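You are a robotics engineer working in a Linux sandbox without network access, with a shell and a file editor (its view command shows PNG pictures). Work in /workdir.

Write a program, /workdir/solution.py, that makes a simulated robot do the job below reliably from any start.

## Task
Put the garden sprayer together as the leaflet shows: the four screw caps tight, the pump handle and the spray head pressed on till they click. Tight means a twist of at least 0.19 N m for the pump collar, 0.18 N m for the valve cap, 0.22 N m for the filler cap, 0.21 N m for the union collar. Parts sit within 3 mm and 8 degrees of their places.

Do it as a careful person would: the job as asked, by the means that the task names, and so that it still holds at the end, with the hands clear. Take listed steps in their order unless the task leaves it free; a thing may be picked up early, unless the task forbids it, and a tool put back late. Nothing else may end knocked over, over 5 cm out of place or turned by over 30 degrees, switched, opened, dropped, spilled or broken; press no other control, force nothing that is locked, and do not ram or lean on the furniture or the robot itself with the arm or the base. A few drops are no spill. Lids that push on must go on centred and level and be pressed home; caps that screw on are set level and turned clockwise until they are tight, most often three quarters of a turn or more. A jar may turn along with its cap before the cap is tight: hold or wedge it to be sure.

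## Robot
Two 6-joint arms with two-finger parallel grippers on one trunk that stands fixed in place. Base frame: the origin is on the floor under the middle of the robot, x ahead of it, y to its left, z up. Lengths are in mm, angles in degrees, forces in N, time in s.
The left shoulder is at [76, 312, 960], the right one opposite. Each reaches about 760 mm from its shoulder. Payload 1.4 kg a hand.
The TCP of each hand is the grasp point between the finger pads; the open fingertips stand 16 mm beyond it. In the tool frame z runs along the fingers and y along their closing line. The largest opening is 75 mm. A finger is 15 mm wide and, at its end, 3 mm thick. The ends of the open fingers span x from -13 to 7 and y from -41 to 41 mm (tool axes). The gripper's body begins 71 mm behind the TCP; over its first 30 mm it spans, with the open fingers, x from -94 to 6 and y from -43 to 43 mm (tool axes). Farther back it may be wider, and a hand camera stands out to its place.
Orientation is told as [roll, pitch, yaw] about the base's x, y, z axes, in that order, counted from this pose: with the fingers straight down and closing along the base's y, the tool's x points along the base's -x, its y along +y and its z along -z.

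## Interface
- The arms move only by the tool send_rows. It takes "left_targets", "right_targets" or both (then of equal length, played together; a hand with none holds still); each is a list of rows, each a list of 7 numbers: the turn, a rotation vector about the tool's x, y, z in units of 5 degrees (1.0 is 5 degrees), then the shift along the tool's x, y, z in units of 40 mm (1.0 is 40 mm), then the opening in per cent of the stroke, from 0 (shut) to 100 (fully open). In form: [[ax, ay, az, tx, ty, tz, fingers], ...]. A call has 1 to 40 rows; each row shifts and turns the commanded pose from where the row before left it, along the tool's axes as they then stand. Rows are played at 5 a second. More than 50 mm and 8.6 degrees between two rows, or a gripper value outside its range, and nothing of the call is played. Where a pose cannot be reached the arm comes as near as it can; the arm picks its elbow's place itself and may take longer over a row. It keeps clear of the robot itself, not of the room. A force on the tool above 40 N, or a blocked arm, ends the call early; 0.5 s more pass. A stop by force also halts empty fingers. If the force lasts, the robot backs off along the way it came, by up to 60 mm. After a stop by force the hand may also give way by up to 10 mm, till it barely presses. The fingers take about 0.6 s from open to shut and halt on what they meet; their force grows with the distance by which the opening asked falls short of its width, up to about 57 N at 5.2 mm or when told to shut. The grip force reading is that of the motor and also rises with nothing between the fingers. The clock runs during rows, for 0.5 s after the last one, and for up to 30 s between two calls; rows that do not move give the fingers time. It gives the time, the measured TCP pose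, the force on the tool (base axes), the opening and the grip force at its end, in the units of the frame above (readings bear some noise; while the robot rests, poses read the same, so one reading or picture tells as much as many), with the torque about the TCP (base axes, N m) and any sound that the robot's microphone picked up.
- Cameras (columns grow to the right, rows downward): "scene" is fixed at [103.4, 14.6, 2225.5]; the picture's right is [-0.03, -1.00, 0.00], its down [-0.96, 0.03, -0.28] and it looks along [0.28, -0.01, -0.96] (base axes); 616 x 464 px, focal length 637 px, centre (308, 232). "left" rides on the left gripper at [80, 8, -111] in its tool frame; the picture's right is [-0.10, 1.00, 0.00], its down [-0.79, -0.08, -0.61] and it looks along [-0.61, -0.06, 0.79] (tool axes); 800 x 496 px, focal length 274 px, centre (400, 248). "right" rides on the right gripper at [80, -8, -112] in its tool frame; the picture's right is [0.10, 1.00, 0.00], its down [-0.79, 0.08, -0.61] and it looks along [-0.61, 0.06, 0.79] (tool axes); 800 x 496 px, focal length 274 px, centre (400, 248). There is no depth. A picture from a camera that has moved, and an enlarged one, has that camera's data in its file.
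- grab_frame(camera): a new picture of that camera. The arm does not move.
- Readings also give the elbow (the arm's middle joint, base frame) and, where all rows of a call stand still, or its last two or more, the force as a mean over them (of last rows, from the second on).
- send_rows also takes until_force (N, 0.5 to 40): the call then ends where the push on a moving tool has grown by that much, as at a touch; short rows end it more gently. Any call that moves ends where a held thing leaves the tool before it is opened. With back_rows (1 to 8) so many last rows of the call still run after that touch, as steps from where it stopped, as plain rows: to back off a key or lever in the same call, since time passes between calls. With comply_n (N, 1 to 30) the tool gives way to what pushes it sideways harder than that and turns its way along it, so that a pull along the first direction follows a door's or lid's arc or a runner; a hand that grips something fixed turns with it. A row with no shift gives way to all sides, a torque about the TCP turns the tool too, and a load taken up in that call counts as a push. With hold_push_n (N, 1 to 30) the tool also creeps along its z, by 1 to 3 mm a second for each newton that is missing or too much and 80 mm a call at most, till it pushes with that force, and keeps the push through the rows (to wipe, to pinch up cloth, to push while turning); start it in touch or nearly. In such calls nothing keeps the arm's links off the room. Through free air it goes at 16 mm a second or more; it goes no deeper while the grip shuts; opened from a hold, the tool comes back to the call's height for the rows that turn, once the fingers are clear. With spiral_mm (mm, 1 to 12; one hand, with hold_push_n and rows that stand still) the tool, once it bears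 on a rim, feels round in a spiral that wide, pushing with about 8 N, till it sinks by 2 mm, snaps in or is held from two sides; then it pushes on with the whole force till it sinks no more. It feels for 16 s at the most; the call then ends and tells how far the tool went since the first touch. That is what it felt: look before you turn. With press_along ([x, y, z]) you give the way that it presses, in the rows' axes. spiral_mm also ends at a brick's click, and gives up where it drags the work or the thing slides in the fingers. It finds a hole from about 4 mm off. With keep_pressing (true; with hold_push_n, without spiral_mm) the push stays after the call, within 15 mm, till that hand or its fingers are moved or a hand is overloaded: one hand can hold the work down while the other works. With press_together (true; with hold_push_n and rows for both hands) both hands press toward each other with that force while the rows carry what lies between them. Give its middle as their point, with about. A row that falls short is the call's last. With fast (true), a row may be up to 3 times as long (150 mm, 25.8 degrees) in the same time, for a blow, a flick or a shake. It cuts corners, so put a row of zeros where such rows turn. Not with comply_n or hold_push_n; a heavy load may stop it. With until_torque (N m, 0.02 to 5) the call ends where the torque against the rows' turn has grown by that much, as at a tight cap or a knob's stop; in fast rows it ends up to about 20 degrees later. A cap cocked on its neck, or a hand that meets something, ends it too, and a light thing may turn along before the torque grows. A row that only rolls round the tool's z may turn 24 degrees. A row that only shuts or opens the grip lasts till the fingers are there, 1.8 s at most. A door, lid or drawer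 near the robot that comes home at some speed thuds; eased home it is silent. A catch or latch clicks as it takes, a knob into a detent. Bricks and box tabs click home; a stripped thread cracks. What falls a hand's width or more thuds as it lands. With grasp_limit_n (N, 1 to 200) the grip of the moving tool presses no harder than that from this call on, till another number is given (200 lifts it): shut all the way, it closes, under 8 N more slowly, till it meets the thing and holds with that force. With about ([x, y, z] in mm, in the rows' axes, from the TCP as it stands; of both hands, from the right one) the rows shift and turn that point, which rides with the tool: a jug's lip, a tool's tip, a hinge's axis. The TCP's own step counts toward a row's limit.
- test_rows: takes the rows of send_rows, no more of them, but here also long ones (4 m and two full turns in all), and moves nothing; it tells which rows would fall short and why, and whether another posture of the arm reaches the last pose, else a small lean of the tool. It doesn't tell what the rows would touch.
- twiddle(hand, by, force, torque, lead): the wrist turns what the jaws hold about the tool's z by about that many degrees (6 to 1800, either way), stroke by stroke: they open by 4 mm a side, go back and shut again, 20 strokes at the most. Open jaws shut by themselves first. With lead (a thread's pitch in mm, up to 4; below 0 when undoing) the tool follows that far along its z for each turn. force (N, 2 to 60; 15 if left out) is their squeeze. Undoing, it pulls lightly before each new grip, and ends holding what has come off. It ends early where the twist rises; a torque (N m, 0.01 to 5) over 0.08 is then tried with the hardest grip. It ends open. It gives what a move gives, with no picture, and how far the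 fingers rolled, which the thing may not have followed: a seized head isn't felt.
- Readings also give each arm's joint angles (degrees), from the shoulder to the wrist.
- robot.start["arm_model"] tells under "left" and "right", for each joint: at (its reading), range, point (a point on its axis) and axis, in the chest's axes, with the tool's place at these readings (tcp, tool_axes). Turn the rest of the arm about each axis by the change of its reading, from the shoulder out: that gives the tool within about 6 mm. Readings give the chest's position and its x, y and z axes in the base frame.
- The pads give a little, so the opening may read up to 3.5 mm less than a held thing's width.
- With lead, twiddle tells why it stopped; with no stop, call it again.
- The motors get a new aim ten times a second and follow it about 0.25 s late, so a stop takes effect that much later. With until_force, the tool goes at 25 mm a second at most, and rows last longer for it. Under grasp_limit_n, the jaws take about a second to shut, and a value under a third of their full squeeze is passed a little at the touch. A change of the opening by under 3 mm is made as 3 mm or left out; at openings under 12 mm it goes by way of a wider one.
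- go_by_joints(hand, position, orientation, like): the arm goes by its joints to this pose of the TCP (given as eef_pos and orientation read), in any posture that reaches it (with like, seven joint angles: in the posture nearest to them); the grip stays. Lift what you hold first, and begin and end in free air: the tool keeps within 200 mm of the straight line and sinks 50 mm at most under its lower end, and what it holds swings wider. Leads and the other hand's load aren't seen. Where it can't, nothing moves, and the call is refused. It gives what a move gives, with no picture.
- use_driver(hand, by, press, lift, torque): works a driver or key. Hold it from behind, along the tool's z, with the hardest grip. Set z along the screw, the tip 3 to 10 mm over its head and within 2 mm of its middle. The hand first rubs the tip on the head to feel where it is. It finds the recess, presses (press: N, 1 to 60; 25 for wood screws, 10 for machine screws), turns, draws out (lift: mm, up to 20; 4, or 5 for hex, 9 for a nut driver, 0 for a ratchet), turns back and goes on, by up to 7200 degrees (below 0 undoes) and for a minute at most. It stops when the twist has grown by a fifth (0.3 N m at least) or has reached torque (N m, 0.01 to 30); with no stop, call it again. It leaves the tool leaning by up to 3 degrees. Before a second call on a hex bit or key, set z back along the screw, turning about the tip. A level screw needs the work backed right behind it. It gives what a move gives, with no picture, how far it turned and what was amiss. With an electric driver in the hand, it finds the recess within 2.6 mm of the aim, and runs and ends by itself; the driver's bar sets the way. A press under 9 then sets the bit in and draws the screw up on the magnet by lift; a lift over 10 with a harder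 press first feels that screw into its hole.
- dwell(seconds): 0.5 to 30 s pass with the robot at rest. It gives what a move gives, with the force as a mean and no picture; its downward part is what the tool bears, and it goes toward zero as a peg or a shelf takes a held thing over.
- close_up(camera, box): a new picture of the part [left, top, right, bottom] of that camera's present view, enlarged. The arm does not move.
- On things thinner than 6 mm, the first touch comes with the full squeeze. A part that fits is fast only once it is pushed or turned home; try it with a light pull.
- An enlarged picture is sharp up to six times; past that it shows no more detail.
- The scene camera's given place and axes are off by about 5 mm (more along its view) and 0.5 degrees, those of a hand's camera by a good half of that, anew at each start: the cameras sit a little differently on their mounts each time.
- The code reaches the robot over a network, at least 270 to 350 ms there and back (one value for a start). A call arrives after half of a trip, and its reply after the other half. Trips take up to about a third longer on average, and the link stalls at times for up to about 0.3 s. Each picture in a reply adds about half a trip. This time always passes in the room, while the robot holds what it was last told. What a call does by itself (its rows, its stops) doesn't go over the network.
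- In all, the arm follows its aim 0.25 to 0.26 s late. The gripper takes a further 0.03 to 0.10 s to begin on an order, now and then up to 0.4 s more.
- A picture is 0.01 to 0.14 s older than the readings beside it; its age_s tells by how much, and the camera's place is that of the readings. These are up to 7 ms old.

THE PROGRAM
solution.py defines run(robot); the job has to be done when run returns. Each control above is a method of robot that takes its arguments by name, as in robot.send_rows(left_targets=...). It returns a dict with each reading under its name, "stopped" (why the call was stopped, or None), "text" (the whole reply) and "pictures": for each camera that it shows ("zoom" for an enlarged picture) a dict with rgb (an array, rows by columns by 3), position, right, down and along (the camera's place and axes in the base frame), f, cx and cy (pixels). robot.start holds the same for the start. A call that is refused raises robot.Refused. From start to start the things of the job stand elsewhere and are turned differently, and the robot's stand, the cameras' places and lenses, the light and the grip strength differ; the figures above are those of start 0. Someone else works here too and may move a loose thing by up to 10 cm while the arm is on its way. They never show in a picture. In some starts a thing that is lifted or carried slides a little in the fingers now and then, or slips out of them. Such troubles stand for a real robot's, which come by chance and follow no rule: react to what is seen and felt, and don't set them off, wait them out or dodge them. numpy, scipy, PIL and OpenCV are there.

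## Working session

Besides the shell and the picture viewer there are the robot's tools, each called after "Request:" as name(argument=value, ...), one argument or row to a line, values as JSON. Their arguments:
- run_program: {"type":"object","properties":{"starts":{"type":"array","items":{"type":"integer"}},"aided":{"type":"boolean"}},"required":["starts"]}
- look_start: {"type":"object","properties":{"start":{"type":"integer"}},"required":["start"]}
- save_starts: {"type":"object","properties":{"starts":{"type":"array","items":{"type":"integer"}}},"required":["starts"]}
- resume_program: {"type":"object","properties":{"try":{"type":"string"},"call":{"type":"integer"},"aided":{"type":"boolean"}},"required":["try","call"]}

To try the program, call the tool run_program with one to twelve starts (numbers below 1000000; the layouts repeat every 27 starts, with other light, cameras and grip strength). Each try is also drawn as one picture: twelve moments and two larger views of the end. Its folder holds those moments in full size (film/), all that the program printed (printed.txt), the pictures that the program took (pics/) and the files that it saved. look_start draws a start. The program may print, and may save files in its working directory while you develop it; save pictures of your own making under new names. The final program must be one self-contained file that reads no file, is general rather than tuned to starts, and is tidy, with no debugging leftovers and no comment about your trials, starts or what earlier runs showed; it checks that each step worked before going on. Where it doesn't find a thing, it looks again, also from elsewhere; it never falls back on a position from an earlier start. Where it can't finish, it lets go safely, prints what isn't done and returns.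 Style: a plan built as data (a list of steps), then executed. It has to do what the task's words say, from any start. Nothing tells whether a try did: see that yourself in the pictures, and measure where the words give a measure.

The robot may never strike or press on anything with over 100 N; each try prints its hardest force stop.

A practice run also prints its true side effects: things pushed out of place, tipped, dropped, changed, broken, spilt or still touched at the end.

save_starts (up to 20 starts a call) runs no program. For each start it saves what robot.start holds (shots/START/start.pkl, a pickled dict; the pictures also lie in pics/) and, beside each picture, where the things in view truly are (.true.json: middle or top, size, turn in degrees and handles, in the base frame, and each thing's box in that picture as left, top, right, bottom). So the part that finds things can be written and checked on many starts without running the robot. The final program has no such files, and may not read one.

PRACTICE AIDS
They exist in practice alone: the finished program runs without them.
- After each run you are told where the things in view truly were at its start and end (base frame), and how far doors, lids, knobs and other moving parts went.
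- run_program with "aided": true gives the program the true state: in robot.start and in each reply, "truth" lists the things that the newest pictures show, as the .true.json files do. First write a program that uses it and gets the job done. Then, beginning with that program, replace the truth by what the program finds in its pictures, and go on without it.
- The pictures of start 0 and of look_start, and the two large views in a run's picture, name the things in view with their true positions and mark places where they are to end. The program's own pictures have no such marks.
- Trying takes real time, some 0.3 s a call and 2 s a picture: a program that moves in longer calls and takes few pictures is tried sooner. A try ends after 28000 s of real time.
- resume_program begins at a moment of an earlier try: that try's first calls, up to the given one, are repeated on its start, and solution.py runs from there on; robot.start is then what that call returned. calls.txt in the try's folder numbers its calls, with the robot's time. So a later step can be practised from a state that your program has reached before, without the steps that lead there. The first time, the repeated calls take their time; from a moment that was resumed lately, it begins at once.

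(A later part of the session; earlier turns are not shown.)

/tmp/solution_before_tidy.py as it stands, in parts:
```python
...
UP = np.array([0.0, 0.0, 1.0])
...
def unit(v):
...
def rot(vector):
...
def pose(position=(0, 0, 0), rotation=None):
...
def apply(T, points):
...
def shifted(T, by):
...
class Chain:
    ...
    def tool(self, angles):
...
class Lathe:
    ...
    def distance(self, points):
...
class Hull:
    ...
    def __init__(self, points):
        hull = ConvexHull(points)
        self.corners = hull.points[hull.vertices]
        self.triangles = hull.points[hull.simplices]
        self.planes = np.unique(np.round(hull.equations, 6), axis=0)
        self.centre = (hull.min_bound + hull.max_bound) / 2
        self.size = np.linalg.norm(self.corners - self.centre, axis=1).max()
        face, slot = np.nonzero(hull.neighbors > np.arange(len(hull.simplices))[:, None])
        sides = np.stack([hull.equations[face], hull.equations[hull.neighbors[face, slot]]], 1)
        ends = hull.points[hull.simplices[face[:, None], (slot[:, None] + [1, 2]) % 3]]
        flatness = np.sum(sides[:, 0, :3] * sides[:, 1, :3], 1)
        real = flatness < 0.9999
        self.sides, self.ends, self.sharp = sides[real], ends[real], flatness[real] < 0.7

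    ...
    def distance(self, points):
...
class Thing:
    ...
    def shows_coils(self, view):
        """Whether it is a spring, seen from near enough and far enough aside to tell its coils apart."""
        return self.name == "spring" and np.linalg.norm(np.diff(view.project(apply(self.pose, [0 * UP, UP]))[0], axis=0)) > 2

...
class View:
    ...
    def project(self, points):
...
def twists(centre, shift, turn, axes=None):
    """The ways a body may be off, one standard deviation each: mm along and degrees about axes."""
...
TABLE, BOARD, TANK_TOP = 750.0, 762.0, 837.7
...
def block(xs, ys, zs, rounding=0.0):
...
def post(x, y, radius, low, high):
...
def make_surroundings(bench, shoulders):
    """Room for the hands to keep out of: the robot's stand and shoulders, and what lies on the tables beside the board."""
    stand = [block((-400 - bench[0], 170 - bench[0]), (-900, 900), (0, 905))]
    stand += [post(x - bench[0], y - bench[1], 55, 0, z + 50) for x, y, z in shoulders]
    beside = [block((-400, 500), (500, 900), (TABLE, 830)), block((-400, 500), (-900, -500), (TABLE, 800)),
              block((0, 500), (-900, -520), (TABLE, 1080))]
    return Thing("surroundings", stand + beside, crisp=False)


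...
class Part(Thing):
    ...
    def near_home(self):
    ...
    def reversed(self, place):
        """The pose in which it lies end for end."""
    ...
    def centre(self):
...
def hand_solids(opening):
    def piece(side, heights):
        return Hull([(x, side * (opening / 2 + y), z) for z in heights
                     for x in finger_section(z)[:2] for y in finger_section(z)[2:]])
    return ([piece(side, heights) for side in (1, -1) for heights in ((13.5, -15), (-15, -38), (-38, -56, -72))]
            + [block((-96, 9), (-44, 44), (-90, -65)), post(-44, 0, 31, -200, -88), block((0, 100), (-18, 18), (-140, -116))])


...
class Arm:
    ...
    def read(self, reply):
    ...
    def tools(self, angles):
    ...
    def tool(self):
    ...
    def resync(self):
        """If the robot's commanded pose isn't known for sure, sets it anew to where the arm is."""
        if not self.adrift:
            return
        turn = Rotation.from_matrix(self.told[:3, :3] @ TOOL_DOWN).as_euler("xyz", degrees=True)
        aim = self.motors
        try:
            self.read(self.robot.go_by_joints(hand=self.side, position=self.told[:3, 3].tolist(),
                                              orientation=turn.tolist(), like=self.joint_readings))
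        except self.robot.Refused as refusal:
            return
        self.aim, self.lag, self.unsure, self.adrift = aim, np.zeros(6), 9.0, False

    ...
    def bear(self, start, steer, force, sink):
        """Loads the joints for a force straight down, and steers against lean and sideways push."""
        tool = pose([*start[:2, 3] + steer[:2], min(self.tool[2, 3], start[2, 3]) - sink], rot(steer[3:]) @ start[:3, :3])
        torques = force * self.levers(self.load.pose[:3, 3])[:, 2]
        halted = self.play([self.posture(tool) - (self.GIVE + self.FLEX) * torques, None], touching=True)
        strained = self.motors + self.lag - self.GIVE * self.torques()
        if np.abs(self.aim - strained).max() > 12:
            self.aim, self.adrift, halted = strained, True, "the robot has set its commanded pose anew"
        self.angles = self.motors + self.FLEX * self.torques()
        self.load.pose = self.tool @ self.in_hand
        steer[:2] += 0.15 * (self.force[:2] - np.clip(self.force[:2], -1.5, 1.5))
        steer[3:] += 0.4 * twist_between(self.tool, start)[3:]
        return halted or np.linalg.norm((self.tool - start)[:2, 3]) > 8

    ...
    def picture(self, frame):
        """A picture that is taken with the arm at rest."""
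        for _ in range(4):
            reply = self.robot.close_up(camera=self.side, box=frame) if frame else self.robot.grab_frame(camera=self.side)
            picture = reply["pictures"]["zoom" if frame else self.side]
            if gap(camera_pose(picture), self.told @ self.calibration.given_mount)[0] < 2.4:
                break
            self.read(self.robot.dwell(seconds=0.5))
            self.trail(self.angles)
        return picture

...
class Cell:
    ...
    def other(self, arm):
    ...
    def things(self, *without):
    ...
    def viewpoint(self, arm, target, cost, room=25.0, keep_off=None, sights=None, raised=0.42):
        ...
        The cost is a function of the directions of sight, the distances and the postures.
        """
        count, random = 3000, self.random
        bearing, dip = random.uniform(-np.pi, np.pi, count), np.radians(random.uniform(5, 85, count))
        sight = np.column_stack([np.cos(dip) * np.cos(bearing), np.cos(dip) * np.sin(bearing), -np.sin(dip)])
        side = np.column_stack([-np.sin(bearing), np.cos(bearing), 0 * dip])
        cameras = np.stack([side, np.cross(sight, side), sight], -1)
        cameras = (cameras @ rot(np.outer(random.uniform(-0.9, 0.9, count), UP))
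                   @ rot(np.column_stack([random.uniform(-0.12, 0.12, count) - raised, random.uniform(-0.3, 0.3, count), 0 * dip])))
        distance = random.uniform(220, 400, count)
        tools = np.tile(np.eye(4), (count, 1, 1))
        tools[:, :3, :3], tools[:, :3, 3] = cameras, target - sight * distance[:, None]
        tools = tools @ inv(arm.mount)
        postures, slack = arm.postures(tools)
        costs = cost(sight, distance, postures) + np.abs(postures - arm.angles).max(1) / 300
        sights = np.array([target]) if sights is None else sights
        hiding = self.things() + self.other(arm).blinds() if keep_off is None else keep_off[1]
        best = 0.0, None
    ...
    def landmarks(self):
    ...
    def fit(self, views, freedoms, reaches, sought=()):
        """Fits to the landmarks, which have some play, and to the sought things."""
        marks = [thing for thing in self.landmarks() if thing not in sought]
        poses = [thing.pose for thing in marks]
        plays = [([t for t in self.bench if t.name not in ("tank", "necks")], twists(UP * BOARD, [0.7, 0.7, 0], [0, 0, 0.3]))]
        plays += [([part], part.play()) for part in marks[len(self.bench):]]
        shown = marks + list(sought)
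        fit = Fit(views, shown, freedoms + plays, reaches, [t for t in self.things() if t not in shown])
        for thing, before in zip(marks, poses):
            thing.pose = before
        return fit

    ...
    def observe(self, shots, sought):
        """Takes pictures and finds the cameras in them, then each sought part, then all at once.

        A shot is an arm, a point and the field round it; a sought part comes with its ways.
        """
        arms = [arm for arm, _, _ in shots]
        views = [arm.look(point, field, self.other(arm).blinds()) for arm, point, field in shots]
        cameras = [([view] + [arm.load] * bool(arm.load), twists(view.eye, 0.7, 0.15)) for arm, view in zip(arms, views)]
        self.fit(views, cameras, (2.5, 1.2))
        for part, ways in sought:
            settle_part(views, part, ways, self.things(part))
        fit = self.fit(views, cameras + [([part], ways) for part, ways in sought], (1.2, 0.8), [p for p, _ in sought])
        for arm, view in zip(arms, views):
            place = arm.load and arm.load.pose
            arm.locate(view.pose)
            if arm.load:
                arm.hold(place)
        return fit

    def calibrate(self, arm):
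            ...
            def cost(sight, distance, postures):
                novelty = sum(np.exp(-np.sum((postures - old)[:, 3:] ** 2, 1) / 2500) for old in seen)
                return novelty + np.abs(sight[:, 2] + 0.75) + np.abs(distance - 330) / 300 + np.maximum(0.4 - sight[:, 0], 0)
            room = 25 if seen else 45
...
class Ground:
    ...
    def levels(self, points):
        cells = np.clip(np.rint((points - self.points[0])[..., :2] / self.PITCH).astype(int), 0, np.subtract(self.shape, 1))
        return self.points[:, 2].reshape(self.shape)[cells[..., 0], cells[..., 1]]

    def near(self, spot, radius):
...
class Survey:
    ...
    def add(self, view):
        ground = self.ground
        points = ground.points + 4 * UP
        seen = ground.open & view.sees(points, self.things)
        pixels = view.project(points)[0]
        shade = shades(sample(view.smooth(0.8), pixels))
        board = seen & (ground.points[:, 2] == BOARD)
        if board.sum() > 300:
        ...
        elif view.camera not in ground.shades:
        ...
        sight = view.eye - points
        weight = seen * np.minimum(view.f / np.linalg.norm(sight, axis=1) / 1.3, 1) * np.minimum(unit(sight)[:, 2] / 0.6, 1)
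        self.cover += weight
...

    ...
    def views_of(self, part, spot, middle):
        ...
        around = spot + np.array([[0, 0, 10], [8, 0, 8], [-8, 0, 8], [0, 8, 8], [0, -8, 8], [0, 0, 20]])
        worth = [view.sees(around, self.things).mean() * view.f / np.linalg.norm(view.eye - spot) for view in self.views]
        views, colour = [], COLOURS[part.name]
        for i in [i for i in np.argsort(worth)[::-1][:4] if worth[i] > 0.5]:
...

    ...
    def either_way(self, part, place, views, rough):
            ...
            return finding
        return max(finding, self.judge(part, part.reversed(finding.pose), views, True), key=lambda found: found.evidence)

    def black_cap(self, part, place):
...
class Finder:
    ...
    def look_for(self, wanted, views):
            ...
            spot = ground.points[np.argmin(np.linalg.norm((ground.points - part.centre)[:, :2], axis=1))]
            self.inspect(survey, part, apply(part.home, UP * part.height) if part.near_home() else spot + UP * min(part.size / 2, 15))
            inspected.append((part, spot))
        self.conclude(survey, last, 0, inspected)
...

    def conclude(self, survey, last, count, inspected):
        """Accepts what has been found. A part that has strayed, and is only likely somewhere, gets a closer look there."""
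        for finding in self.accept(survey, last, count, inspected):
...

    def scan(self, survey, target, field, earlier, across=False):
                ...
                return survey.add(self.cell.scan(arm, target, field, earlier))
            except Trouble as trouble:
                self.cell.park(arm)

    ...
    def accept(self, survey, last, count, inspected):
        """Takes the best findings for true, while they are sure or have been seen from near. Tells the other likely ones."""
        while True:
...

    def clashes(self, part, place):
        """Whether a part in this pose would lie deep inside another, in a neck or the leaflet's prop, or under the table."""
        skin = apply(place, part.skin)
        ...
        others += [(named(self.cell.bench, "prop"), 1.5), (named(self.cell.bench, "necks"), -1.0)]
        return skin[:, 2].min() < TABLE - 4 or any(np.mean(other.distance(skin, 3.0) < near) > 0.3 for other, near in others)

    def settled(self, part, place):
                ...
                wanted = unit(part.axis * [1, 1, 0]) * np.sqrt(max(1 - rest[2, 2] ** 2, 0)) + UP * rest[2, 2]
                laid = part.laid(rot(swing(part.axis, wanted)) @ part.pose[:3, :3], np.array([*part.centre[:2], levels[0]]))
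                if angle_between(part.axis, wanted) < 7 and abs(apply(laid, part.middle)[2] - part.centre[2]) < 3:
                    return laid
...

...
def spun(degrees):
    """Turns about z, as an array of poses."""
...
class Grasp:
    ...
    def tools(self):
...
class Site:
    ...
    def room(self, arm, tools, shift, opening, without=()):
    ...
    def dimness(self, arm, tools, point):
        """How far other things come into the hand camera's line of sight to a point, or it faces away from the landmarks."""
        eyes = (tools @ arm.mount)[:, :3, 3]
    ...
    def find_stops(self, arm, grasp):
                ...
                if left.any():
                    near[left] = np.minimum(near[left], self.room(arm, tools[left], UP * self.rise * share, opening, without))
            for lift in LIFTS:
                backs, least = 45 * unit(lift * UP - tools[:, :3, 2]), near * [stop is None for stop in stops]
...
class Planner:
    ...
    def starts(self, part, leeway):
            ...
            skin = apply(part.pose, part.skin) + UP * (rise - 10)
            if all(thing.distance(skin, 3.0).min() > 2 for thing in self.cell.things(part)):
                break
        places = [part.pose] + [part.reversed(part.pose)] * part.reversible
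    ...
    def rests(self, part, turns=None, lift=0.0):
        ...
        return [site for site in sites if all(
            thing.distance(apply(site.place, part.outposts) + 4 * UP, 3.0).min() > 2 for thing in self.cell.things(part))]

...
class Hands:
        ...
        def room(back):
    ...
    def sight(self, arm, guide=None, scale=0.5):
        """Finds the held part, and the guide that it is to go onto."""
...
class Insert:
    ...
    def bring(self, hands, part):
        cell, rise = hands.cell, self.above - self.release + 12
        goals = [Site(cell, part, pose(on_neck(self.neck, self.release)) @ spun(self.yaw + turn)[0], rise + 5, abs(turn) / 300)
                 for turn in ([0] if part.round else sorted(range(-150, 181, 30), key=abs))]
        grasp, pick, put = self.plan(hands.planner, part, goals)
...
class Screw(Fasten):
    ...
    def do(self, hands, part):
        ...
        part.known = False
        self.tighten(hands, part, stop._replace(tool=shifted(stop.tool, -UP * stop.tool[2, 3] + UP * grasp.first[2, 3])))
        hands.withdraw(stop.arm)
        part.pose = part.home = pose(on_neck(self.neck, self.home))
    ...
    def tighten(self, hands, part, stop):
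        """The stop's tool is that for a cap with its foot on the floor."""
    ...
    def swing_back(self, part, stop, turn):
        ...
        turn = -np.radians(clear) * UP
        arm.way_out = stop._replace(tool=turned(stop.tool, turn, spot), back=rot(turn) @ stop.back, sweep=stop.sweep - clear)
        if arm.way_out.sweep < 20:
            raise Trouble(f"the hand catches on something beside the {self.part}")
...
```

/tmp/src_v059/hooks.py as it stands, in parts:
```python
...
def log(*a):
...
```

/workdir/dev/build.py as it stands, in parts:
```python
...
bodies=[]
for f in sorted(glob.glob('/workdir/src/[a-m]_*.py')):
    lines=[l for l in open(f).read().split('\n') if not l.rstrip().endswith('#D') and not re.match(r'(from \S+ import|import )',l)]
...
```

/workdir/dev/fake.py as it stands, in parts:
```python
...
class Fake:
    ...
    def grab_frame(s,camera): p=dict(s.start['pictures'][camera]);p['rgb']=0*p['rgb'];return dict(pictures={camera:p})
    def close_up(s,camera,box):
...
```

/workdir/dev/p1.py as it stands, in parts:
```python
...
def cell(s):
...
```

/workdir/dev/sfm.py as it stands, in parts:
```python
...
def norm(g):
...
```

```bash
cd /workdir/dev && cat > /tmp/tidy.py <<'E'
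import glob
files=sorted(glob.glob('/workdir/src/[a-m]_*.py'))
def rep(a,b):
    hits=[f for f in files if a in open(f).read()]
    assert len(hits)==1,(a,hits)
    s=open(hits[0]).read(); assert s.count(a)==1,(a,s.count(a))
    open(hits[0],'w').write(s.replace(a,b))
rep('''        return self.name == "spring" and np.linalg.norm(np.diff(view.project(apply(self.pose, [0 * UP, UP]))[0], axis=0)) > 2''',
'''        return (self.name == "spring"
                and np.linalg.norm(np.diff(view.project(apply(self.pose, [0 * UP, UP]))[0], axis=0)) > 2)''')
rep('''the robot's stand and shoulders, and what lies on the tables beside the board."""''','''the robot's stand and shoulders, and what lies beside the board."""''')
rep('''post(-44, 0, 31, -200, -88), block((0, 100), (-18, 18), (-140, -116))])''','''post(-44, 0, 31, -200, -88),
               block((0, 100), (-18, 18), (-140, -116))])''')
rep('''min(self.tool[2, 3], start[2, 3]) - sink], rot(steer[3:]) @ start[:3, :3])''','''min(self.tool[2, 3], start[2, 3]) - sink],
                    rot(steer[3:]) @ start[:3, :3])''')
rep('''            reply = self.robot.close_up(camera=self.side, box=frame) if frame else self.robot.grab_frame(camera=self.side)''',
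'''            reply = (self.robot.close_up(camera=self.side, box=frame) if frame
                     else self.robot.grab_frame(camera=self.side))''')
rep('''count) - raised, random.uniform(-0.3, 0.3, count), 0 * dip])))''','''count) - raised,
                                          random.uniform(-0.3, 0.3, count), 0 * dip])))''')
rep('''not in ("tank", "necks")], twists(UP * BOARD''','''not in ("tank", "necks")],
                  twists(UP * BOARD''')
rep('''twists(view.eye, 0.7, 0.15)) for arm, view in zip(arms, views)]''','''twists(view.eye, 0.7, 0.15))
                   for arm, view in zip(arms, views)]''')
rep('''                return novelty + np.abs(sight[:, 2] + 0.75) + np.abs(distance - 330) / 300 + np.maximum(0.4 - sight[:, 0], 0)''',
'''                return (novelty + np.abs(sight[:, 2] + 0.75) + np.abs(distance - 330) / 300
                        + np.maximum(0.4 - sight[:, 0], 0))''')
rep('''/ self.PITCH).astype(int), 0, np.subtract(self.shape, 1))''','''/ self.PITCH).astype(int),
                        0, np.subtract(self.shape, 1))''')
rep('''        weight = seen * np.minimum(view.f / np.linalg.norm(sight, axis=1) / 1.3, 1) * np.minimum(unit(sight)[:, 2] / 0.6, 1)''',
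'''        weight = (seen * np.minimum(view.f / np.linalg.norm(sight, axis=1) / 1.3, 1)
                  * np.minimum(unit(sight)[:, 2] / 0.6, 1))''')
rep('''np.linalg.norm(view.eye - spot) for view in self.views]''','''np.linalg.norm(view.eye - spot)
                 for view in self.views]''')
rep('''part.reversed(finding.pose), views, True), key=lambda found: found.evidence)''','''part.reversed(finding.pose), views, True),
                   key=lambda found: found.evidence)''')
rep('''if part.near_home() else spot + UP * min(part.size / 2, 15))''','''if part.near_home()
                         else spot + UP * min(part.size / 2, 15))''')
rep('''"""Accepts what has been found. A part that has strayed, and is only likely somewhere, gets a closer look there."""''',
'''"""Accepts what has been found. A part that has strayed gets a closer look where it is likely to be."""''')
rep('''"""Takes the best findings for true, while they are sure or have been seen from near. Tells the other likely ones."""''',
'''"""Takes the best findings for true if they are sure or were seen from near. Tells the other likely ones."""''')
rep('''"""Whether a part in this pose would lie deep inside another, in a neck or the leaflet's prop, or under the table."""''',
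'''"""Whether a part in this pose would lie deep inside another, a neck or the prop, or under the table."""''')
rep('''        return skin[:, 2].min() < TABLE - 4 or any(np.mean(other.distance(skin, 3.0) < near) > 0.3 for other, near in others)''',
'''        return (skin[:, 2].min() < TABLE - 4
                or any(np.mean(other.distance(skin, 3.0) < near) > 0.3 for other, near in others))''')
rep('''@ part.pose[:3, :3], np.array([*part.centre[:2], levels[0]]))''','''@ part.pose[:3, :3],
                                 np.array([*part.centre[:2], levels[0]]))''')
rep('''"""How far other things come into the hand camera's line of sight to a point, or it faces away from the landmarks."""''',
'''"""How far other things come into the camera's line of sight to a point, or it faces away from the tank."""''')
rep('''near[left] = np.minimum(near[left], self.room(arm, tools[left], UP * self.rise * share, opening, without))''',
'''near[left] = np.minimum(
                        near[left], self.room(arm, tools[left], UP * self.rise * share, opening, without))''')
rep('''3.0).min() > 2 for thing in self.cell.things(part))]''','''3.0).min() > 2
            for thing in self.cell.things(part))]''')
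rep('''@ spun(self.yaw + turn)[0], rise + 5, abs(turn) / 300)''','''@ spun(self.yaw + turn)[0],
                      rise + 5, abs(turn) / 300)''')
rep('''self.tighten(hands, part, stop._replace(tool=shifted(stop.tool, -UP''','''self.tighten(hands, part,
                     stop._replace(tool=shifted(stop.tool, -UP''')
rep('''back=rot(turn) @ stop.back, sweep=stop.sweep - clear)''','''back=rot(turn) @ stop.back,
                                    sweep=stop.sweep - clear)''')
rep('''        except self.robot.Refused as refusal:
            log("resync refused", refusal)  #D''','''        except self.robot.Refused:
            log("resync refused")  #D''')
rep('''            except Trouble as trouble:
                log("scan", trouble)  #D''','''            except Trouble:
                log("scan failed")  #D''')
rep('''        self.triangles = hull.points[hull.simplices]\n''','''        self.triangles = hull.points[hull.simplices]  #D\n''')
E
python /tmp/tidy.py; grep -n "attempt" ../src/h_cell.py | tail -4; cd /workdir; python dev/build.py; awk 'length>120' solution.py | wc -l
python - <<'E'
import ast,difflib
def u(f): return ast.unparse(ast.parse(open(f).read())).split('\n')
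for l in difflib.unified_diff(u('/tmp/solution_before_tidy.py'),u('/workdir/solution.py'),lineterm='',n=0):
    if not l.startswith('@@'): print(l[:150])
E
```

```text
139:            tip += self.random.random() * (ends[1 - attempt % 2] - tip) * 0.4 * (attempt % 4 > 1)
140:            tip = np.clip(tip + self.random.normal(size=6) * min(attempt, 60) / 4, low, high)
146:                    corners = (grown[-1] + branch[::-1])[::-1 if attempt % 2 else 1]
310:        for attempt in range(9):
/workdir/solution.py 3080 lines
0
--- 
+++ 
-        self.triangles = hull.points[hull.simplices]
-    """Room for the hands to keep out of: the robot's stand and shoulders, and what lies on the tables beside the board."""
+    """Room for the hands to keep out of: the robot's stand and shoulders, and what lies beside the board."""
-        except self.robot.Refused as refusal:
+        except self.robot.Refused:
-        """Accepts what has been found. A part that has strayed, and is only likely somewhere, gets a closer look there."""
+        """Accepts what has been found. A part that has strayed gets a closer look where it is likely to be."""
-            except Trouble as trouble:
+            except Trouble:
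-        """Takes the best findings for true, while they are sure or have been seen from near. Tells the other likely ones."""
+        """Takes the best findings for true if they are sure or were seen from near. Tells the other likely ones."""
-        """Whether a part in this pose would lie deep inside another, in a neck or the leaflet's prop, or under the table."""
+        """Whether a part in this pose would lie deep inside another, a neck or the prop, or under the table."""
-        """How far other things come into the hand camera's line of sight to a point, or it faces away from the landmarks."""
+        """How far other things come into the camera's line of sight to a point, or it faces away from the tank."""
```

```bash
cd /workdir && sed -i '310s/for attempt in range(9)/for _ in range(9)/' src/h_cell.py && sed -n 308,332p src/h_cell.py | grep -n attempt; python dev/build.py; python -c "import solution; print(len(solution.PLAN))"; md5sum solution.py; cp solution.py /tmp/solution_final_a.py; rm -rf runs/*/pics
```

```text
/workdir/solution.py 3080 lines
21
71cdcc70c2e8baf764a19857d6fc6c26  solution.py
```

Request:
run_program(
  starts=[226,227,228,229,230,231,232,233,234,235],
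  aided=false,
)

```text
start 226: the program ran to its end; ended at 2213 s after 990 calls; force stops 0; side effects: none; picture: runs/060_start226/film.png
truly, at the start (base frame, mm): neck seal middle [279.0, 81.0, 766.0], turned -97.0 degrees; pump barrel middle [622.0, 331.0, 808.0], turned -157.0 degrees; piston rod middle [560.0, 212.0, 832.0], turned -90.0 degrees; guide bush middle [403.0, 162.0, 770.0], turned -100.0 degrees; valve pin middle [485.0, 150.0, 786.0], turned -140.0 degrees; valve spring middle [278.0, 249.0, 760.0], turned 68.0 degrees; filler sieve middle [469.0, -203.0, 783.0], turned -118.0 degrees; dip tube middle [560.0, -173.0, 811.0], turned -90.0 degrees; brass riser middle [444.0, -284.0, 793.0], turned 73.0 degrees; pump collar middle [383.0, 350.0, 780.0], turned -167.0 degrees; pump handle middle [360.0, 270.0, 777.0], turned -7.0 degrees; valve cap middle [345.0, 192.0, 775.0], turned -90.0 degrees; filler cap middle [357.0, -267.0, 774.0], turned 89.0 degrees; union collar middle [453.0, -123.0, 778.0], turned 131.0 degrees; spray head middle [530.0, -312.0, 769.0], turned 167.0 degrees; green tube middle [381.0, -584.0, 754.0]
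truly, at the end (base frame, mm): piston rod middle [502.0, 17.0, 854.0], turned -112.0 degrees; guide bush middle [502.0, 17.0, 873.0], turned -120.0 degrees; valve pin middle [543.0, 93.0, 864.0], turned -139.0 degrees; brass riser middle [501.0, -59.0, 889.0], turned 104.0 degrees; pump collar middle [501.0, 16.0, 865.0], turned 152.0 degrees; pump handle middle [502.0, 17.0, 923.0], turned -29.0 degrees; valve cap middle [543.0, 92.0, 857.0], turned -108.0 degrees; filler cap middle [471.0, 92.0, 854.0], turned 105.0 degrees; union collar middle [501.0, -60.0, 860.0], turned 117.0 degrees; spray head middle [501.0, -85.0, 923.0], turned -90.0 degrees; green tube middle [381.0, -584.0, 754.0]; green plug middle [487.0, -554.0, 756.0], turned -90.0 degrees; green plug middle [487.0, -614.0, 756.0], turned -90.0 degrees; red plug middle [487.0, -680.0, 756.0], turned -90.0 degrees; red tube middle [381.0, -710.0, 754.0]; red tea towel middle [621.0, 624.0, 782.0], its own corners [[574.0, 754.0, 751.0], [604.0, 595.0, 751.0], [669.0, 571.0, 757.0], [638.0, 690.0, 815.0]], 14% lying open
The sprayer is put together.

start 227: the program ran to its end; ended at 2253 s after 978 calls; force stops 0; side effects: none; picture: runs/060_start227/film.png
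truly, at the start (base frame, mm): neck seal middle [443.0, -27.0, 768.0], turned -94.0 degrees; pump barrel middle [543.0, 223.0, 808.0], turned 67.0 degrees; piston rod middle [610.0, 112.0, 832.0], turned -90.0 degrees; guide bush middle [457.0, 160.0, 770.0], turned -106.0 degrees; valve pin middle [483.0, 70.0, 786.0], turned -115.0 degrees; valve spring middle [451.0, 15.0, 772.0], turned -4.0 degrees; filler sieve middle [347.0, -290.0, 783.0], turned 155.0 degrees; dip tube middle [610.0, -273.0, 811.0], turned -90.0 degrees; brass riser middle [674.0, -384.0, 793.0], turned 67.0 degrees; pump collar middle [376.0, 182.0, 783.0], turned -92.0 degrees; pump handle middle [337.0, 86.0, 777.0], turned -156.0 degrees; valve cap middle [347.0, 2.0, 775.0], turned -178.0 degrees; filler cap middle [439.0, -123.0, 774.0], turned 158.0 degrees; union collar middle [342.0, -139.0, 778.0], turned 72.0 degrees; spray head middle [525.0, -379.0, 773.0], turned 47.0 degrees; sprayer tank middle [550.0, -83.0, 809.0], turned -90.0 degrees
truly, at the end (base frame, mm): piston rod middle [551.0, -82.0, 854.0], turned -110.0 degrees; guide bush middle [551.0, -82.0, 873.0], turned -109.0 degrees; valve pin middle [593.0, -7.0, 864.0], turned -118.0 degrees; brass riser middle [551.0, -158.0, 889.0], turned 89.0 degrees; pump collar middle [551.0, -83.0, 865.0], turned -102.0 degrees; pump handle middle [551.0, -82.0, 923.0], turned -171.0 degrees; valve cap middle [593.0, -7.0, 857.0], turned 176.0 degrees; filler cap middle [521.0, -7.0, 854.0], turned 152.0 degrees; union collar middle [551.0, -159.0, 860.0], turned 46.0 degrees; spray head middle [551.0, -184.0, 923.0], turned -90.0 degrees; green tube middle [432.0, -684.0, 754.0]; green plug middle [538.0, -654.0, 756.0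], turned -90.0 degrees; red tea towel middle [671.0, 524.0, 782.0], its own corners [[624.0, 654.0, 751.0], [653.0, 495.0, 751.0], [719.0, 471.0, 757.0], [688.0, 590.0, 815.0]], 14% lying open; sprayer tank middle [551.0, -83.0, 809.0], turned -90.0 degrees; green plug middle [538.0, -714.0, 756.0], turned -90.0 degrees; garden sprayer board middle [595.0, -83.0, 773.0], turned -90.0 degrees
The sprayer is put together.

start 228: the program ran to its end; ended at 2457 s after 1020 calls; force stops 0; side effects: none; picture: runs/060_start228/film.png
truly, at the start (base frame, mm): neck seal middle [351.0, 75.0, 768.0], turned 114.0 degrees; pump barrel middle [671.0, 69.0, 808.0], turned 92.0 degrees; piston rod middle [610.0, 12.0, 832.0], turned -90.0 degrees; guide bush middle [487.0, -32.0, 770.0], turned -43.0 degrees; valve pin middle [340.0, -105.0, 786.0], turned -40.0 degrees; valve spring middle [408.0, 36.0, 772.0], turned 33.0 degrees; filler sieve middle [340.0, -214.0, 783.0], turned 64.0 degrees; dip tube middle [610.0, -373.0, 811.0], turned -90.0 degrees; brass riser middle [540.0, -484.0, 793.0], turned -117.0 degrees; pump collar middle [525.0, 133.0, 783.0], turned 0.0 degrees; pump handle middle [520.0, 58.0, 777.0], turned -134.0 degrees; valve cap middle [560.0, -46.0, 775.0], turned 4.0 degrees; filler cap middle [536.0, -422.0, 774.0], turned -147.0 degrees; union collar middle [665.0, -439.0, 778.0], turned -136.0 degrees; spray head middle [352.0, -428.0, 773.0], turned -99.0 degrees; sprayer tank middle [550.0, -183.0, 809.0], turned -90.0 degrees
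truly, at the end (base frame, mm): piston rod middle [552.0, -184.0, 854.0], turned -100.0 degrees; guide bush middle [552.0, -184.0, 873.0], turned -45.0 degrees; valve pin middle [593.0, -107.0, 864.0], turned -50.0 degrees; brass riser middle [551.0, -259.0, 889.0], turned -106.0 degrees; pump collar middle [551.0, -183.0, 865.0], turned -33.0 degrees; pump handle middle [552.0, -184.0, 923.0], turned -145.0 degrees; valve cap middle [593.0, -107.0, 857.0], turned 2.0 degrees; filler cap middle [521.0, -107.0, 854.0], turned -134.0 degrees; union collar middle [551.0, -259.0, 860.0], turned -142.0 degrees; spray head middle [551.0, -284.0, 923.0], turned -90.0 degrees; sprayer tank middle [551.0, -183.0, 809.0], turned -90.0 degrees; red tea towel middle [671.0, 424.0, 782.0], its own corners [[624.0, 554.0, 751.0], [653.0, 395.0, 751.0], [719.0, 371.0, 757.0], [688.0, 490.0, 815.0]], 14% lying open; garden sprayer board middle [595.0, -183.0, 773.0], turned -90.0 degrees
fit the pin: the pin isn't where it was
The sprayer is put together.

start 229: the program ran to its end; ended at 2245 s after 1028 calls; force stops 0; side effects: none; picture: runs/060_start229/film.png
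truly, at the start (base frame, mm): neck seal middle [342.0, 119.0, 768.0], turned -73.0 degrees; pump barrel middle [654.0, 253.0, 808.0], turned -150.0 degrees; piston rod middle [610.0, 162.0, 832.0], turned -90.0 degrees; guide bush middle [396.0, 5.0, 770.0], turned -142.0 degrees; valve pin middle [436.0, 87.0, 786.0], turned -168.0 degrees; valve spring middle [404.0, 113.0, 772.0], turned -168.0 degrees; filler sieve middle [423.0, -66.0, 783.0], turned -19.0 degrees; dip tube middle [610.0, -223.0, 811.0], turned -90.0 degrees; brass riser middle [644.0, -318.0, 793.0], turned 43.0 degrees; pump collar middle [539.0, 260.0, 783.0], turned 115.0 degrees; pump handle middle [452.0, 268.0, 777.0], turned 6.0 degrees; valve cap middle [364.0, 186.0, 775.0], turned 42.0 degrees; filler cap middle [508.0, -182.0, 774.0], turned -140.0 degrees; union collar middle [567.0, -261.0, 778.0], turned 96.0 degrees; spray head middle [431.0, -289.0, 773.0], turned -34.0 degrees; green tube middle [431.0, -634.0, 754.0]
truly, at the end (base frame, mm): piston rod middle [550.0, -32.0, 854.0], turned -112.0 degrees; guide bush middle [550.0, -32.0, 873.0], turned -154.0 degrees; valve pin middle [592.0, 44.0, 864.0], turned -177.0 degrees; brass riser middle [552.0, -109.0, 889.0], turned 57.0 degrees; pump collar middle [551.0, -33.0, 865.0], turned 85.0 degrees; pump handle middle [550.0, -32.0, 923.0], turned -18.0 degrees; valve cap middle [592.0, 43.0, 857.0], turned 25.0 degrees; filler cap middle [520.0, 43.0, 854.0], turned -139.0 degrees; union collar middle [551.0, -109.0, 860.0], turned 102.0 degrees; spray head middle [552.0, -134.0, 923.0], turned -90.0 degrees; green tube middle [431.0, -634.0, 754.0]; green plug middle [537.0, -604.0, 756.0], turned -90.0 degrees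; green plug middle [537.0, -664.0, 756.0], turned -90.0 degrees; red tea towel middle [671.0, 574.0, 782.0], its own corners [[624.0, 704.0, 751.0], [654.0, 545.0, 751.0], [719.0, 521.0, 757.0], [688.0, 640.0, 815.0]], 14% lying open; sprayer tank middle [551.0, -33.0, 809.0], turned -90.0 degrees; red tube middle [431.0, -760.0, 754.0]
fit the handle: the handle has slipped out of the fingers
The sprayer is put together.

start 230: the program ran to its end; ended at 2257 s after 1038 calls; force stops 0; side effects: none; picture: runs/060_start230/film.png
truly, at the start (base frame, mm): neck seal middle [337.0, -36.0, 768.0], turned 31.0 degrees; pump barrel middle [635.0, 231.0, 808.0], turned -165.0 degrees; piston rod middle [610.0, 112.0, 832.0], turned -90.0 degrees; guide bush middle [501.0, 208.0, 770.0], turned -119.0 degrees; valve pin middle [512.0, 150.0, 786.0], turned -77.0 degrees; valve spring middle [557.0, 66.0, 772.0], turned 16.0 degrees; filler sieve middle [443.0, -53.0, 783.0], turned -110.0 degrees; dip tube middle [610.0, -273.0, 811.0], turned -90.0 degrees; brass riser middle [570.0, -242.0, 793.0], turned 0.0 degrees; pump collar middle [352.0, 208.0, 783.0], turned -174.0 degrees; pump handle middle [430.0, 154.0, 777.0], turned -2.0 degrees; valve cap middle [366.0, 101.0, 775.0], turned 117.0 degrees; filler cap middle [503.0, -229.0, 774.0], turned 85.0 degrees; union collar middle [348.0, -116.0, 778.0], turned -32.0 degrees; spray head middle [441.0, -305.0, 773.0], turned -34.0 degrees; sprayer tank middle [550.0, -83.0, 809.0], turned -90.0 degrees
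truly, at the end (base frame, mm): piston rod middle [552.0, -82.0, 854.0], turned -111.0 degrees; guide bush middle [552.0, -82.0, 873.0], turned -131.0 degrees; valve pin middle [593.0, -6.0, 864.0], turned -62.0 degrees; brass riser middle [552.0, -158.0, 889.0], turned 14.0 degrees; pump collar middle [551.0, -82.0, 865.0], turned 161.0 degrees; pump handle middle [552.0, -82.0, 923.0], turned -17.0 degrees; valve cap middle [593.0, -6.0, 857.0], turned 95.0 degrees; filler cap middle [521.0, -6.0, 854.0], turned 86.0 degrees; union collar middle [551.0, -158.0, 860.0], turned -65.0 degrees; spray head middle [552.0, -183.0, 923.0], turned -90.0 degrees; green tube middle [432.0, -684.0, 754.0]; green plug middle [538.0, -654.0, 756.0], turned -90.0 degrees; red tea towel middle [671.0, 524.0, 782.0], its own corners [[624.0, 654.0, 751.0], [653.0, 495.0, 751.0], [719.0, 471.0, 757.0], [688.0, 590.0, 815.0]], 14% lying open; sprayer tank middle [551.0, -82.0, 809.0], turned -90.0 degrees; green plug middle [538.0, -714.0, 756.0], turned -90.0 degrees; garden sprayer board middle [595.0, -82.0, 773.0], turned -90.0 degrees
The sprayer is put together.

start 231: the program ran to its end; ended at 2420 s after 1037 calls; force stops 0; side effects: none; picture: runs/060_start231/film.png
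truly, at the start (base frame, mm): neck seal middle [345.0, 201.0, 768.0], turned -61.0 degrees; pump barrel middle [237.0, 32.0, 808.0], turned 103.0 degrees; piston rod middle [510.0, 112.0, 832.0], turned -90.0 degrees; guide bush middle [372.0, 133.0, 770.0], turned -113.0 degrees; valve pin middle [248.0, -39.0, 786.0], turned 68.0 degrees; valve spring middle [450.0, 108.0, 772.0], turned 53.0 degrees; filler sieve middle [305.0, -342.0, 783.0], turned -2.0 degrees; dip tube middle [510.0, -273.0, 811.0], turned -90.0 degrees; brass riser middle [321.0, -173.0, 793.0], turned 51.0 degrees; pump collar middle [582.0, 210.0, 783.0], turned 23.0 degrees; pump handle middle [256.0, 213.0, 777.0], turned 162.0 degrees; valve cap middle [441.0, 172.0, 775.0], turned 92.0 degrees; filler cap middle [446.0, -398.0, 774.0], turned -19.0 degrees; union collar middle [588.0, -334.0, 778.0], turned -114.0 degrees; spray head middle [439.0, -250.0, 773.0], turned -63.0 degrees; sprayer tank middle [450.0, -83.0, 809.0], turned -90.0 degrees
truly, at the end (base frame, mm): piston rod middle [450.0, -83.0, 854.0], turned -109.0 degrees; guide bush middle [450.0, -83.0, 873.0], turned -121.0 degrees; valve pin middle [493.0, -7.0, 864.0], turned 16.0 degrees; brass riser middle [450.0, -159.0, 889.0], turned 24.0 degrees; pump collar middle [450.0, -83.0, 865.0], turned 4.0 degrees; pump handle middle [450.0, -83.0, 923.0], turned 118.0 degrees; valve cap middle [493.0, -7.0, 857.0], turned 60.0 degrees; filler cap middle [421.0, -7.0, 854.0], turned 6.0 degrees; union collar middle [450.0, -159.0, 860.0], turned -129.0 degrees; spray head middle [450.0, -184.0, 923.0], turned -91.0 degrees; red tea towel middle [571.0, 524.0, 782.0], its own corners [[524.0, 654.0, 751.0],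 [553.0, 495.0, 751.0], [619.0, 471.0, 757.0], [588.0, 590.0, 815.0]], 14% lying open; green plug middle [438.0, -654.0, 756.0], turned -90.0 degrees; sprayer tank middle [450.0, -83.0, 809.0], turned -90.0 degrees; green tube middle [332.0, -684.0, 754.0]; garden sprayer board middle [495.0, -83.0, 773.0], turned -90.0 degrees; green plug middle [438.0, -714.0, 756.0], turned -90.0 degrees
fit the sieve: the sieve has slipped out of the fingers
The sprayer is put together.

start 232: the program ran to its end; ended at 2303 s after 1049 calls; force stops 0; side effects: none; picture: runs/060_start232/film.png
truly, at the start (base frame, mm): neck seal middle [336.0, 146.0, 768.0], turned 125.0 degrees; pump barrel middle [614.0, 283.0, 808.0], turned 82.0 degrees; piston rod middle [610.0, 162.0, 832.0], turned -90.0 degrees; guide bush middle [548.0, 120.0, 770.0], turned 104.0 degrees; valve pin middle [355.0, 251.0, 786.0], turned -129.0 degrees; valve spring middle [472.0, 142.0, 772.0], turned -83.0 degrees; filler sieve middle [422.0, -201.0, 783.0], turned 148.0 degrees; dip tube middle [610.0, -223.0, 811.0], turned -90.0 degrees; brass riser middle [491.0, -343.0, 793.0], turned 29.0 degrees; pump collar middle [536.0, 243.0, 783.0], turned -110.0 degrees; pump handle middle [451.0, 270.0, 777.0], turned -129.0 degrees; valve cap middle [453.0, 103.0, 775.0], turned -173.0 degrees; filler cap middle [570.0, -274.0, 774.0], turned -94.0 degrees; union collar middle [432.0, -326.0, 778.0], turned -3.0 degrees; spray head middle [424.0, -19.0, 773.0], turned -79.0 degrees; green tube middle [431.0, -634.0, 754.0]
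truly, at the end (base frame, mm): piston rod middle [551.0, -32.0, 854.0], turned -99.0 degrees; guide bush middle [551.0, -33.0, 873.0], turned 89.0 degrees; valve pin middle [593.0, 43.0, 864.0], turned -143.0 degrees; brass riser middle [550.0, -109.0, 889.0], turned 45.0 degrees; pump collar middle [551.0, -33.0, 865.0], turned -143.0 degrees; pump handle middle [551.0, -33.0, 923.0], turned -166.0 degrees; valve cap middle [593.0, 43.0, 857.0], turned 175.0 degrees; filler cap middle [521.0, 43.0, 854.0], turned -60.0 degrees; union collar middle [551.0, -109.0, 860.0], turned 4.0 degrees; spray head middle [551.0, -135.0, 923.0], turned -89.0 degrees; green tube middle [431.0, -634.0, 754.0]; green plug middle [537.0, -604.0, 756.0], turned -90.0 degrees; green plug middle [537.0, -664.0, 756.0], turned -90.0 degrees; red tea towel middle [671.0, 574.0, 782.0], its own corners [[624.0, 704.0, 751.0], [654.0, 545.0, 751.0], [719.0, 521.0, 757.0], [688.0, 640.0, 815.0]], 14% lying open; sprayer tank middle [551.0, -33.0, 809.0], turned -90.0 degrees; red tube middle [431.0, -760.0, 754.0]
fit the valve cap: the valve cap isn't where it was
The sprayer is put together.

start 233: the program ran to its end; ended at 2524 s after 1086 calls; force stops 0; side effects: none; picture: runs/060_start233/film.png
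truly, at the start (base frame, mm): neck seal middle [446.0, 72.0, 768.0], turned -153.0 degrees; pump barrel middle [587.0, 290.0, 770.0], turned 2.0 degrees; piston rod middle [560.0, 112.0, 832.0], turned -90.0 degrees; guide bush middle [331.0, 211.0, 770.0], turned -141.0 degrees; valve pin middle [393.0, 5.0, 786.0], turned 111.0 degrees; valve spring middle [278.0, -95.0, 760.0], turned -40.0 degrees; filler sieve middle [322.0, -88.0, 783.0], turned 67.0 degrees; dip tube middle [560.0, -273.0, 811.0], turned -90.0 degrees; brass riser middle [608.0, -388.0, 793.0], turned 176.0 degrees; pump collar middle [417.0, 250.0, 780.0], turned 33.0 degrees; pump handle middle [311.0, 147.0, 777.0], turned 82.0 degrees; valve cap middle [291.0, -16.0, 775.0], turned -17.0 degrees; filler cap middle [434.0, -311.0, 774.0], turned 101.0 degrees; union collar middle [301.0, -186.0, 778.0], turned -77.0 degrees; spray head middle [326.0, -336.0, 773.0], turned -46.0 degrees; sprayer tank middle [500.0, -83.0, 809.0], turned -90.0 degrees
truly, at the end (base frame, mm): piston rod middle [501.0, -83.0, 854.0], turned -112.0 degrees; guide bush middle [501.0, -83.0, 873.0], turned -149.0 degrees; valve pin middle [543.0, -7.0, 864.0], turned 113.0 degrees; brass riser middle [501.0, -159.0, 889.0], turned 175.0 degrees; pump collar middle [501.0, -83.0, 865.0], turned -9.0 degrees; pump handle middle [501.0, -83.0, 923.0], turned 65.0 degrees; valve cap middle [543.0, -7.0, 857.0], turned -62.0 degrees; filler cap middle [471.0, -7.0, 854.0], turned 130.0 degrees; union collar middle [501.0, -159.0, 860.0], turned -122.0 degrees; spray head middle [500.0, -185.0, 923.0], turned -91.0 degrees; red tea towel middle [621.0, 524.0, 782.0], its own corners [[574.0, 654.0, 751.0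], [603.0, 495.0, 751.0], [669.0, 471.0, 757.0], [638.0, 590.0, 815.0]], 14% lying open; sprayer tank middle [501.0, -83.0, 809.0], turned -90.0 degrees; green plug middle [488.0, -654.0, 756.0], turned -90.0 degrees; green tube middle [382.0, -684.0, 754.0]; garden sprayer board middle [545.0, -83.0, 773.0], turned -90.0 degrees; green plug middle [488.0, -714.0, 756.0], turned -90.0 degrees
fit the spring: the spring isn't seen on its neck
fit the spring: the pin isn't in its place
The sprayer is put together.

start 234: the program ran to its end; ended at 2407 s after 1104 calls; force stops 0; side effects: none; picture: runs/060_start234/film.png
truly, at the start (base frame, mm): neck seal middle [392.0, 92.0, 768.0], turned -82.0 degrees; pump barrel middle [660.0, 282.0, 808.0], turned -90.0 degrees; piston rod middle [660.0, 212.0, 832.0], turned -90.0 degrees; guide bush middle [544.0, 163.0, 770.0], turned 146.0 degrees; valve pin middle [594.0, 153.0, 786.0], turned 107.0 degrees; valve spring middle [654.0, 344.0, 761.0], turned -65.0 degrees; filler sieve middle [395.0, -233.0, 783.0], turned 92.0 degrees; dip tube middle [660.0, -173.0, 811.0], turned -90.0 degrees; brass riser middle [494.0, -215.0, 793.0], turned -101.0 degrees; pump collar middle [527.0, 350.0, 780.0], turned 39.0 degrees; pump handle middle [393.0, 204.0, 777.0], turned 178.0 degrees; valve cap middle [439.0, 276.0, 775.0], turned -147.0 degrees; filler cap middle [415.0, -78.0, 774.0], turned -164.0 degrees; union collar middle [604.0, -160.0, 778.0], turned 54.0 degrees; spray head middle [559.0, -304.0, 768.0], turned -51.0 degrees; green tube middle [481.0, -584.0, 754.0]
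truly, at the end (base frame, mm): piston rod middle [601.0, 16.0, 854.0], turned -110.0 degrees; valve pin middle [642.0, 93.0, 864.0], turned 96.0 degrees; brass riser middle [600.0, -58.0, 889.0], turned -95.0 degrees; pump collar middle [600.0, 17.0, 865.0], turned -5.0 degrees; pump handle middle [601.0, 16.0, 923.0], turned 166.0 degrees; valve cap middle [642.0, 93.0, 857.0], turned 171.0 degrees; filler cap middle [570.0, 93.0, 854.0], turned -153.0 degrees; union collar middle [600.0, -59.0, 860.0], turned 60.0 degrees; spray head middle [600.0, -84.0, 923.0], turned -89.0 degrees; green tube middle [481.0, -584.0, 754.0]; green plug middle [587.0, -554.0, 756.0], turned -90.0 degrees; green plug middle [587.0, -614.0, 756.0], turned -90.0 degrees; red tube middle [481.0, -710.0, 754.0]; red plug middle [587.0, -680.0, 756.0], turned -90.0 degrees
fit the spring: the left arm can't reach that far
The sprayer is put together.

start 235: the program ran to its end; ended at 2548 s after 1162 calls; force stops 0; side effects: none; picture: runs/060_start235/film.png
truly, at the start (base frame, mm): neck seal middle [465.0, 47.0, 768.0], turned -90.0 degrees; pump barrel middle [677.0, 169.0, 808.0], turned 144.0 degrees; piston rod middle [610.0, 62.0, 832.0], turned -90.0 degrees; guide bush middle [347.0, 141.0, 770.0], turned 121.0 degrees; valve pin middle [380.0, -92.0, 786.0], turned 177.0 degrees; valve spring middle [448.0, -30.0, 772.0], turned -153.0 degrees; filler sieve middle [451.0, -282.0, 783.0], turned -41.0 degrees; dip tube middle [610.0, -323.0, 811.0], turned -90.0 degrees; brass riser middle [534.0, -319.0, 793.0], turned 131.0 degrees; pump collar middle [525.0, 132.0, 783.0], turned -90.0 degrees; pump handle middle [426.0, 257.0,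 765.0], turned -45.0 degrees; valve cap middle [553.0, 21.0, 775.0], turned -4.0 degrees; filler cap middle [413.0, -345.0, 774.0], turned 89.0 degrees; union collar middle [339.0, -366.0, 778.0], turned -25.0 degrees; spray head middle [514.0, -398.0, 773.0], turned -31.0 degrees; green tube middle [431.0, -734.0, 754.0]
truly, at the end (base frame, mm): piston rod middle [552.0, -132.0, 854.0], turned -115.0 degrees; guide bush middle [551.0, -131.0, 873.0], turned 108.0 degrees; valve pin middle [593.0, -56.0, 864.0], turned 164.0 degrees; brass riser middle [551.0, -208.0, 889.0], turned 147.0 degrees; pump collar middle [551.0, -132.0, 865.0], turned -110.0 degrees; pump handle middle [552.0, -132.0, 923.0], turned -13.0 degrees; valve cap middle [593.0, -56.0, 857.0], turned -40.0 degrees; filler cap middle [521.0, -56.0, 854.0], turned 116.0 degrees; union collar middle [551.0, -208.0, 860.0], turned -9.0 degrees; spray head middle [552.0, -234.0, 923.0], turned -89.0 degrees; sprayer tank middle [551.0, -132.0, 809.0], turned -90.0 degrees; red tea towel middle [671.0, 474.0, 782.0], its own corners [[624.0, 604.0, 751.0], [654.0, 445.0, 751.0], [719.0, 421.0, 757.0], [688.0, 540.0, 815.0]], 14% lying open; garden sprayer board middle [595.0, -133.0, 773.0], turned -90.0 degrees; green tube middle [431.0, -734.0, 754.0]; green plug middle [537.0, -704.0, 756.0], turned -90.0 degrees
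The sprayer is put together.
```

```bash
cd /workdir && ls runs/060_start233 && ls runs/060_start233/film && ls runs/060_start233/pics | wc -l && ls runs/060_start233/pics | sed -n '1,8p' && head -c 900 runs/060_start233/calls.txt && echo && grep -c . runs/060_start233/calls.txt && grep -i -E "snap|click|thud|crack|torque" runs/060_start233/calls.txt | cut -c1-220 | tail -8
```

```text
calls.txt
film
film.png
pics
printed.txt
solution.py
00_0s.png
01_53s.png
02_103s.png
03_236s.png
04_366s.png
05_562s.png
06_830s.png
07_1021s.png
08_1273s.png
09_1662s.png
10_2053s.png
11_2524s.png
810
000_left.json
000_left.png
000_right.json
000_right.png
000_scene.json
000_scene.png
009_zoom.json
009_zoom.png
1 7.0 s go_by_joints
2 11.1 s send_rows
3 12.1 s go_by_joints
4 15.6 s send_rows
5 20.3 s send_rows
6 20.6 s close_up
7 21.2 s close_up
8 27.2 s send_rows
9 27.6 s close_up
10 35.2 s send_rows
11 35.6 s close_up
12 41.8 s send_rows
13 46.7 s send_rows
14 47.0 s close_up
15 47.6 s close_up
16 53.1 s send_rows
17 53.5 s close_up
18 58.0 s send_rows
19 58.4 s close_up
20 63.4 s send_rows
21 67.9 s send_rows
22 68.3 s grab_frame
23 68.9 s close_up
24 72.2 s send_rows
25 72.5 s grab_frame
26 73.2 s close_up
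27 80.1 s send_rows
28 80.4 s grab_frame
29 81.1 s close_up
30 85.4 s send_rows
31 85.7 s grab_frame
32 86.4 s close_up
33 91.2 s send_rows
34 91.6 s grab_frame
35 92.2 s close_up
36 97.9 s send_rows
37 98.3 s grab_frame
38 98.9 s close_up
39 103.1 s send_rows
40 103.5 s grab_frame
41 104.1 s close_up
42 107.7 s send_rows
43 108.1 s grab_frame
44 108.7 s close_up
45 113.5 s send_rows
46 11
1086
```

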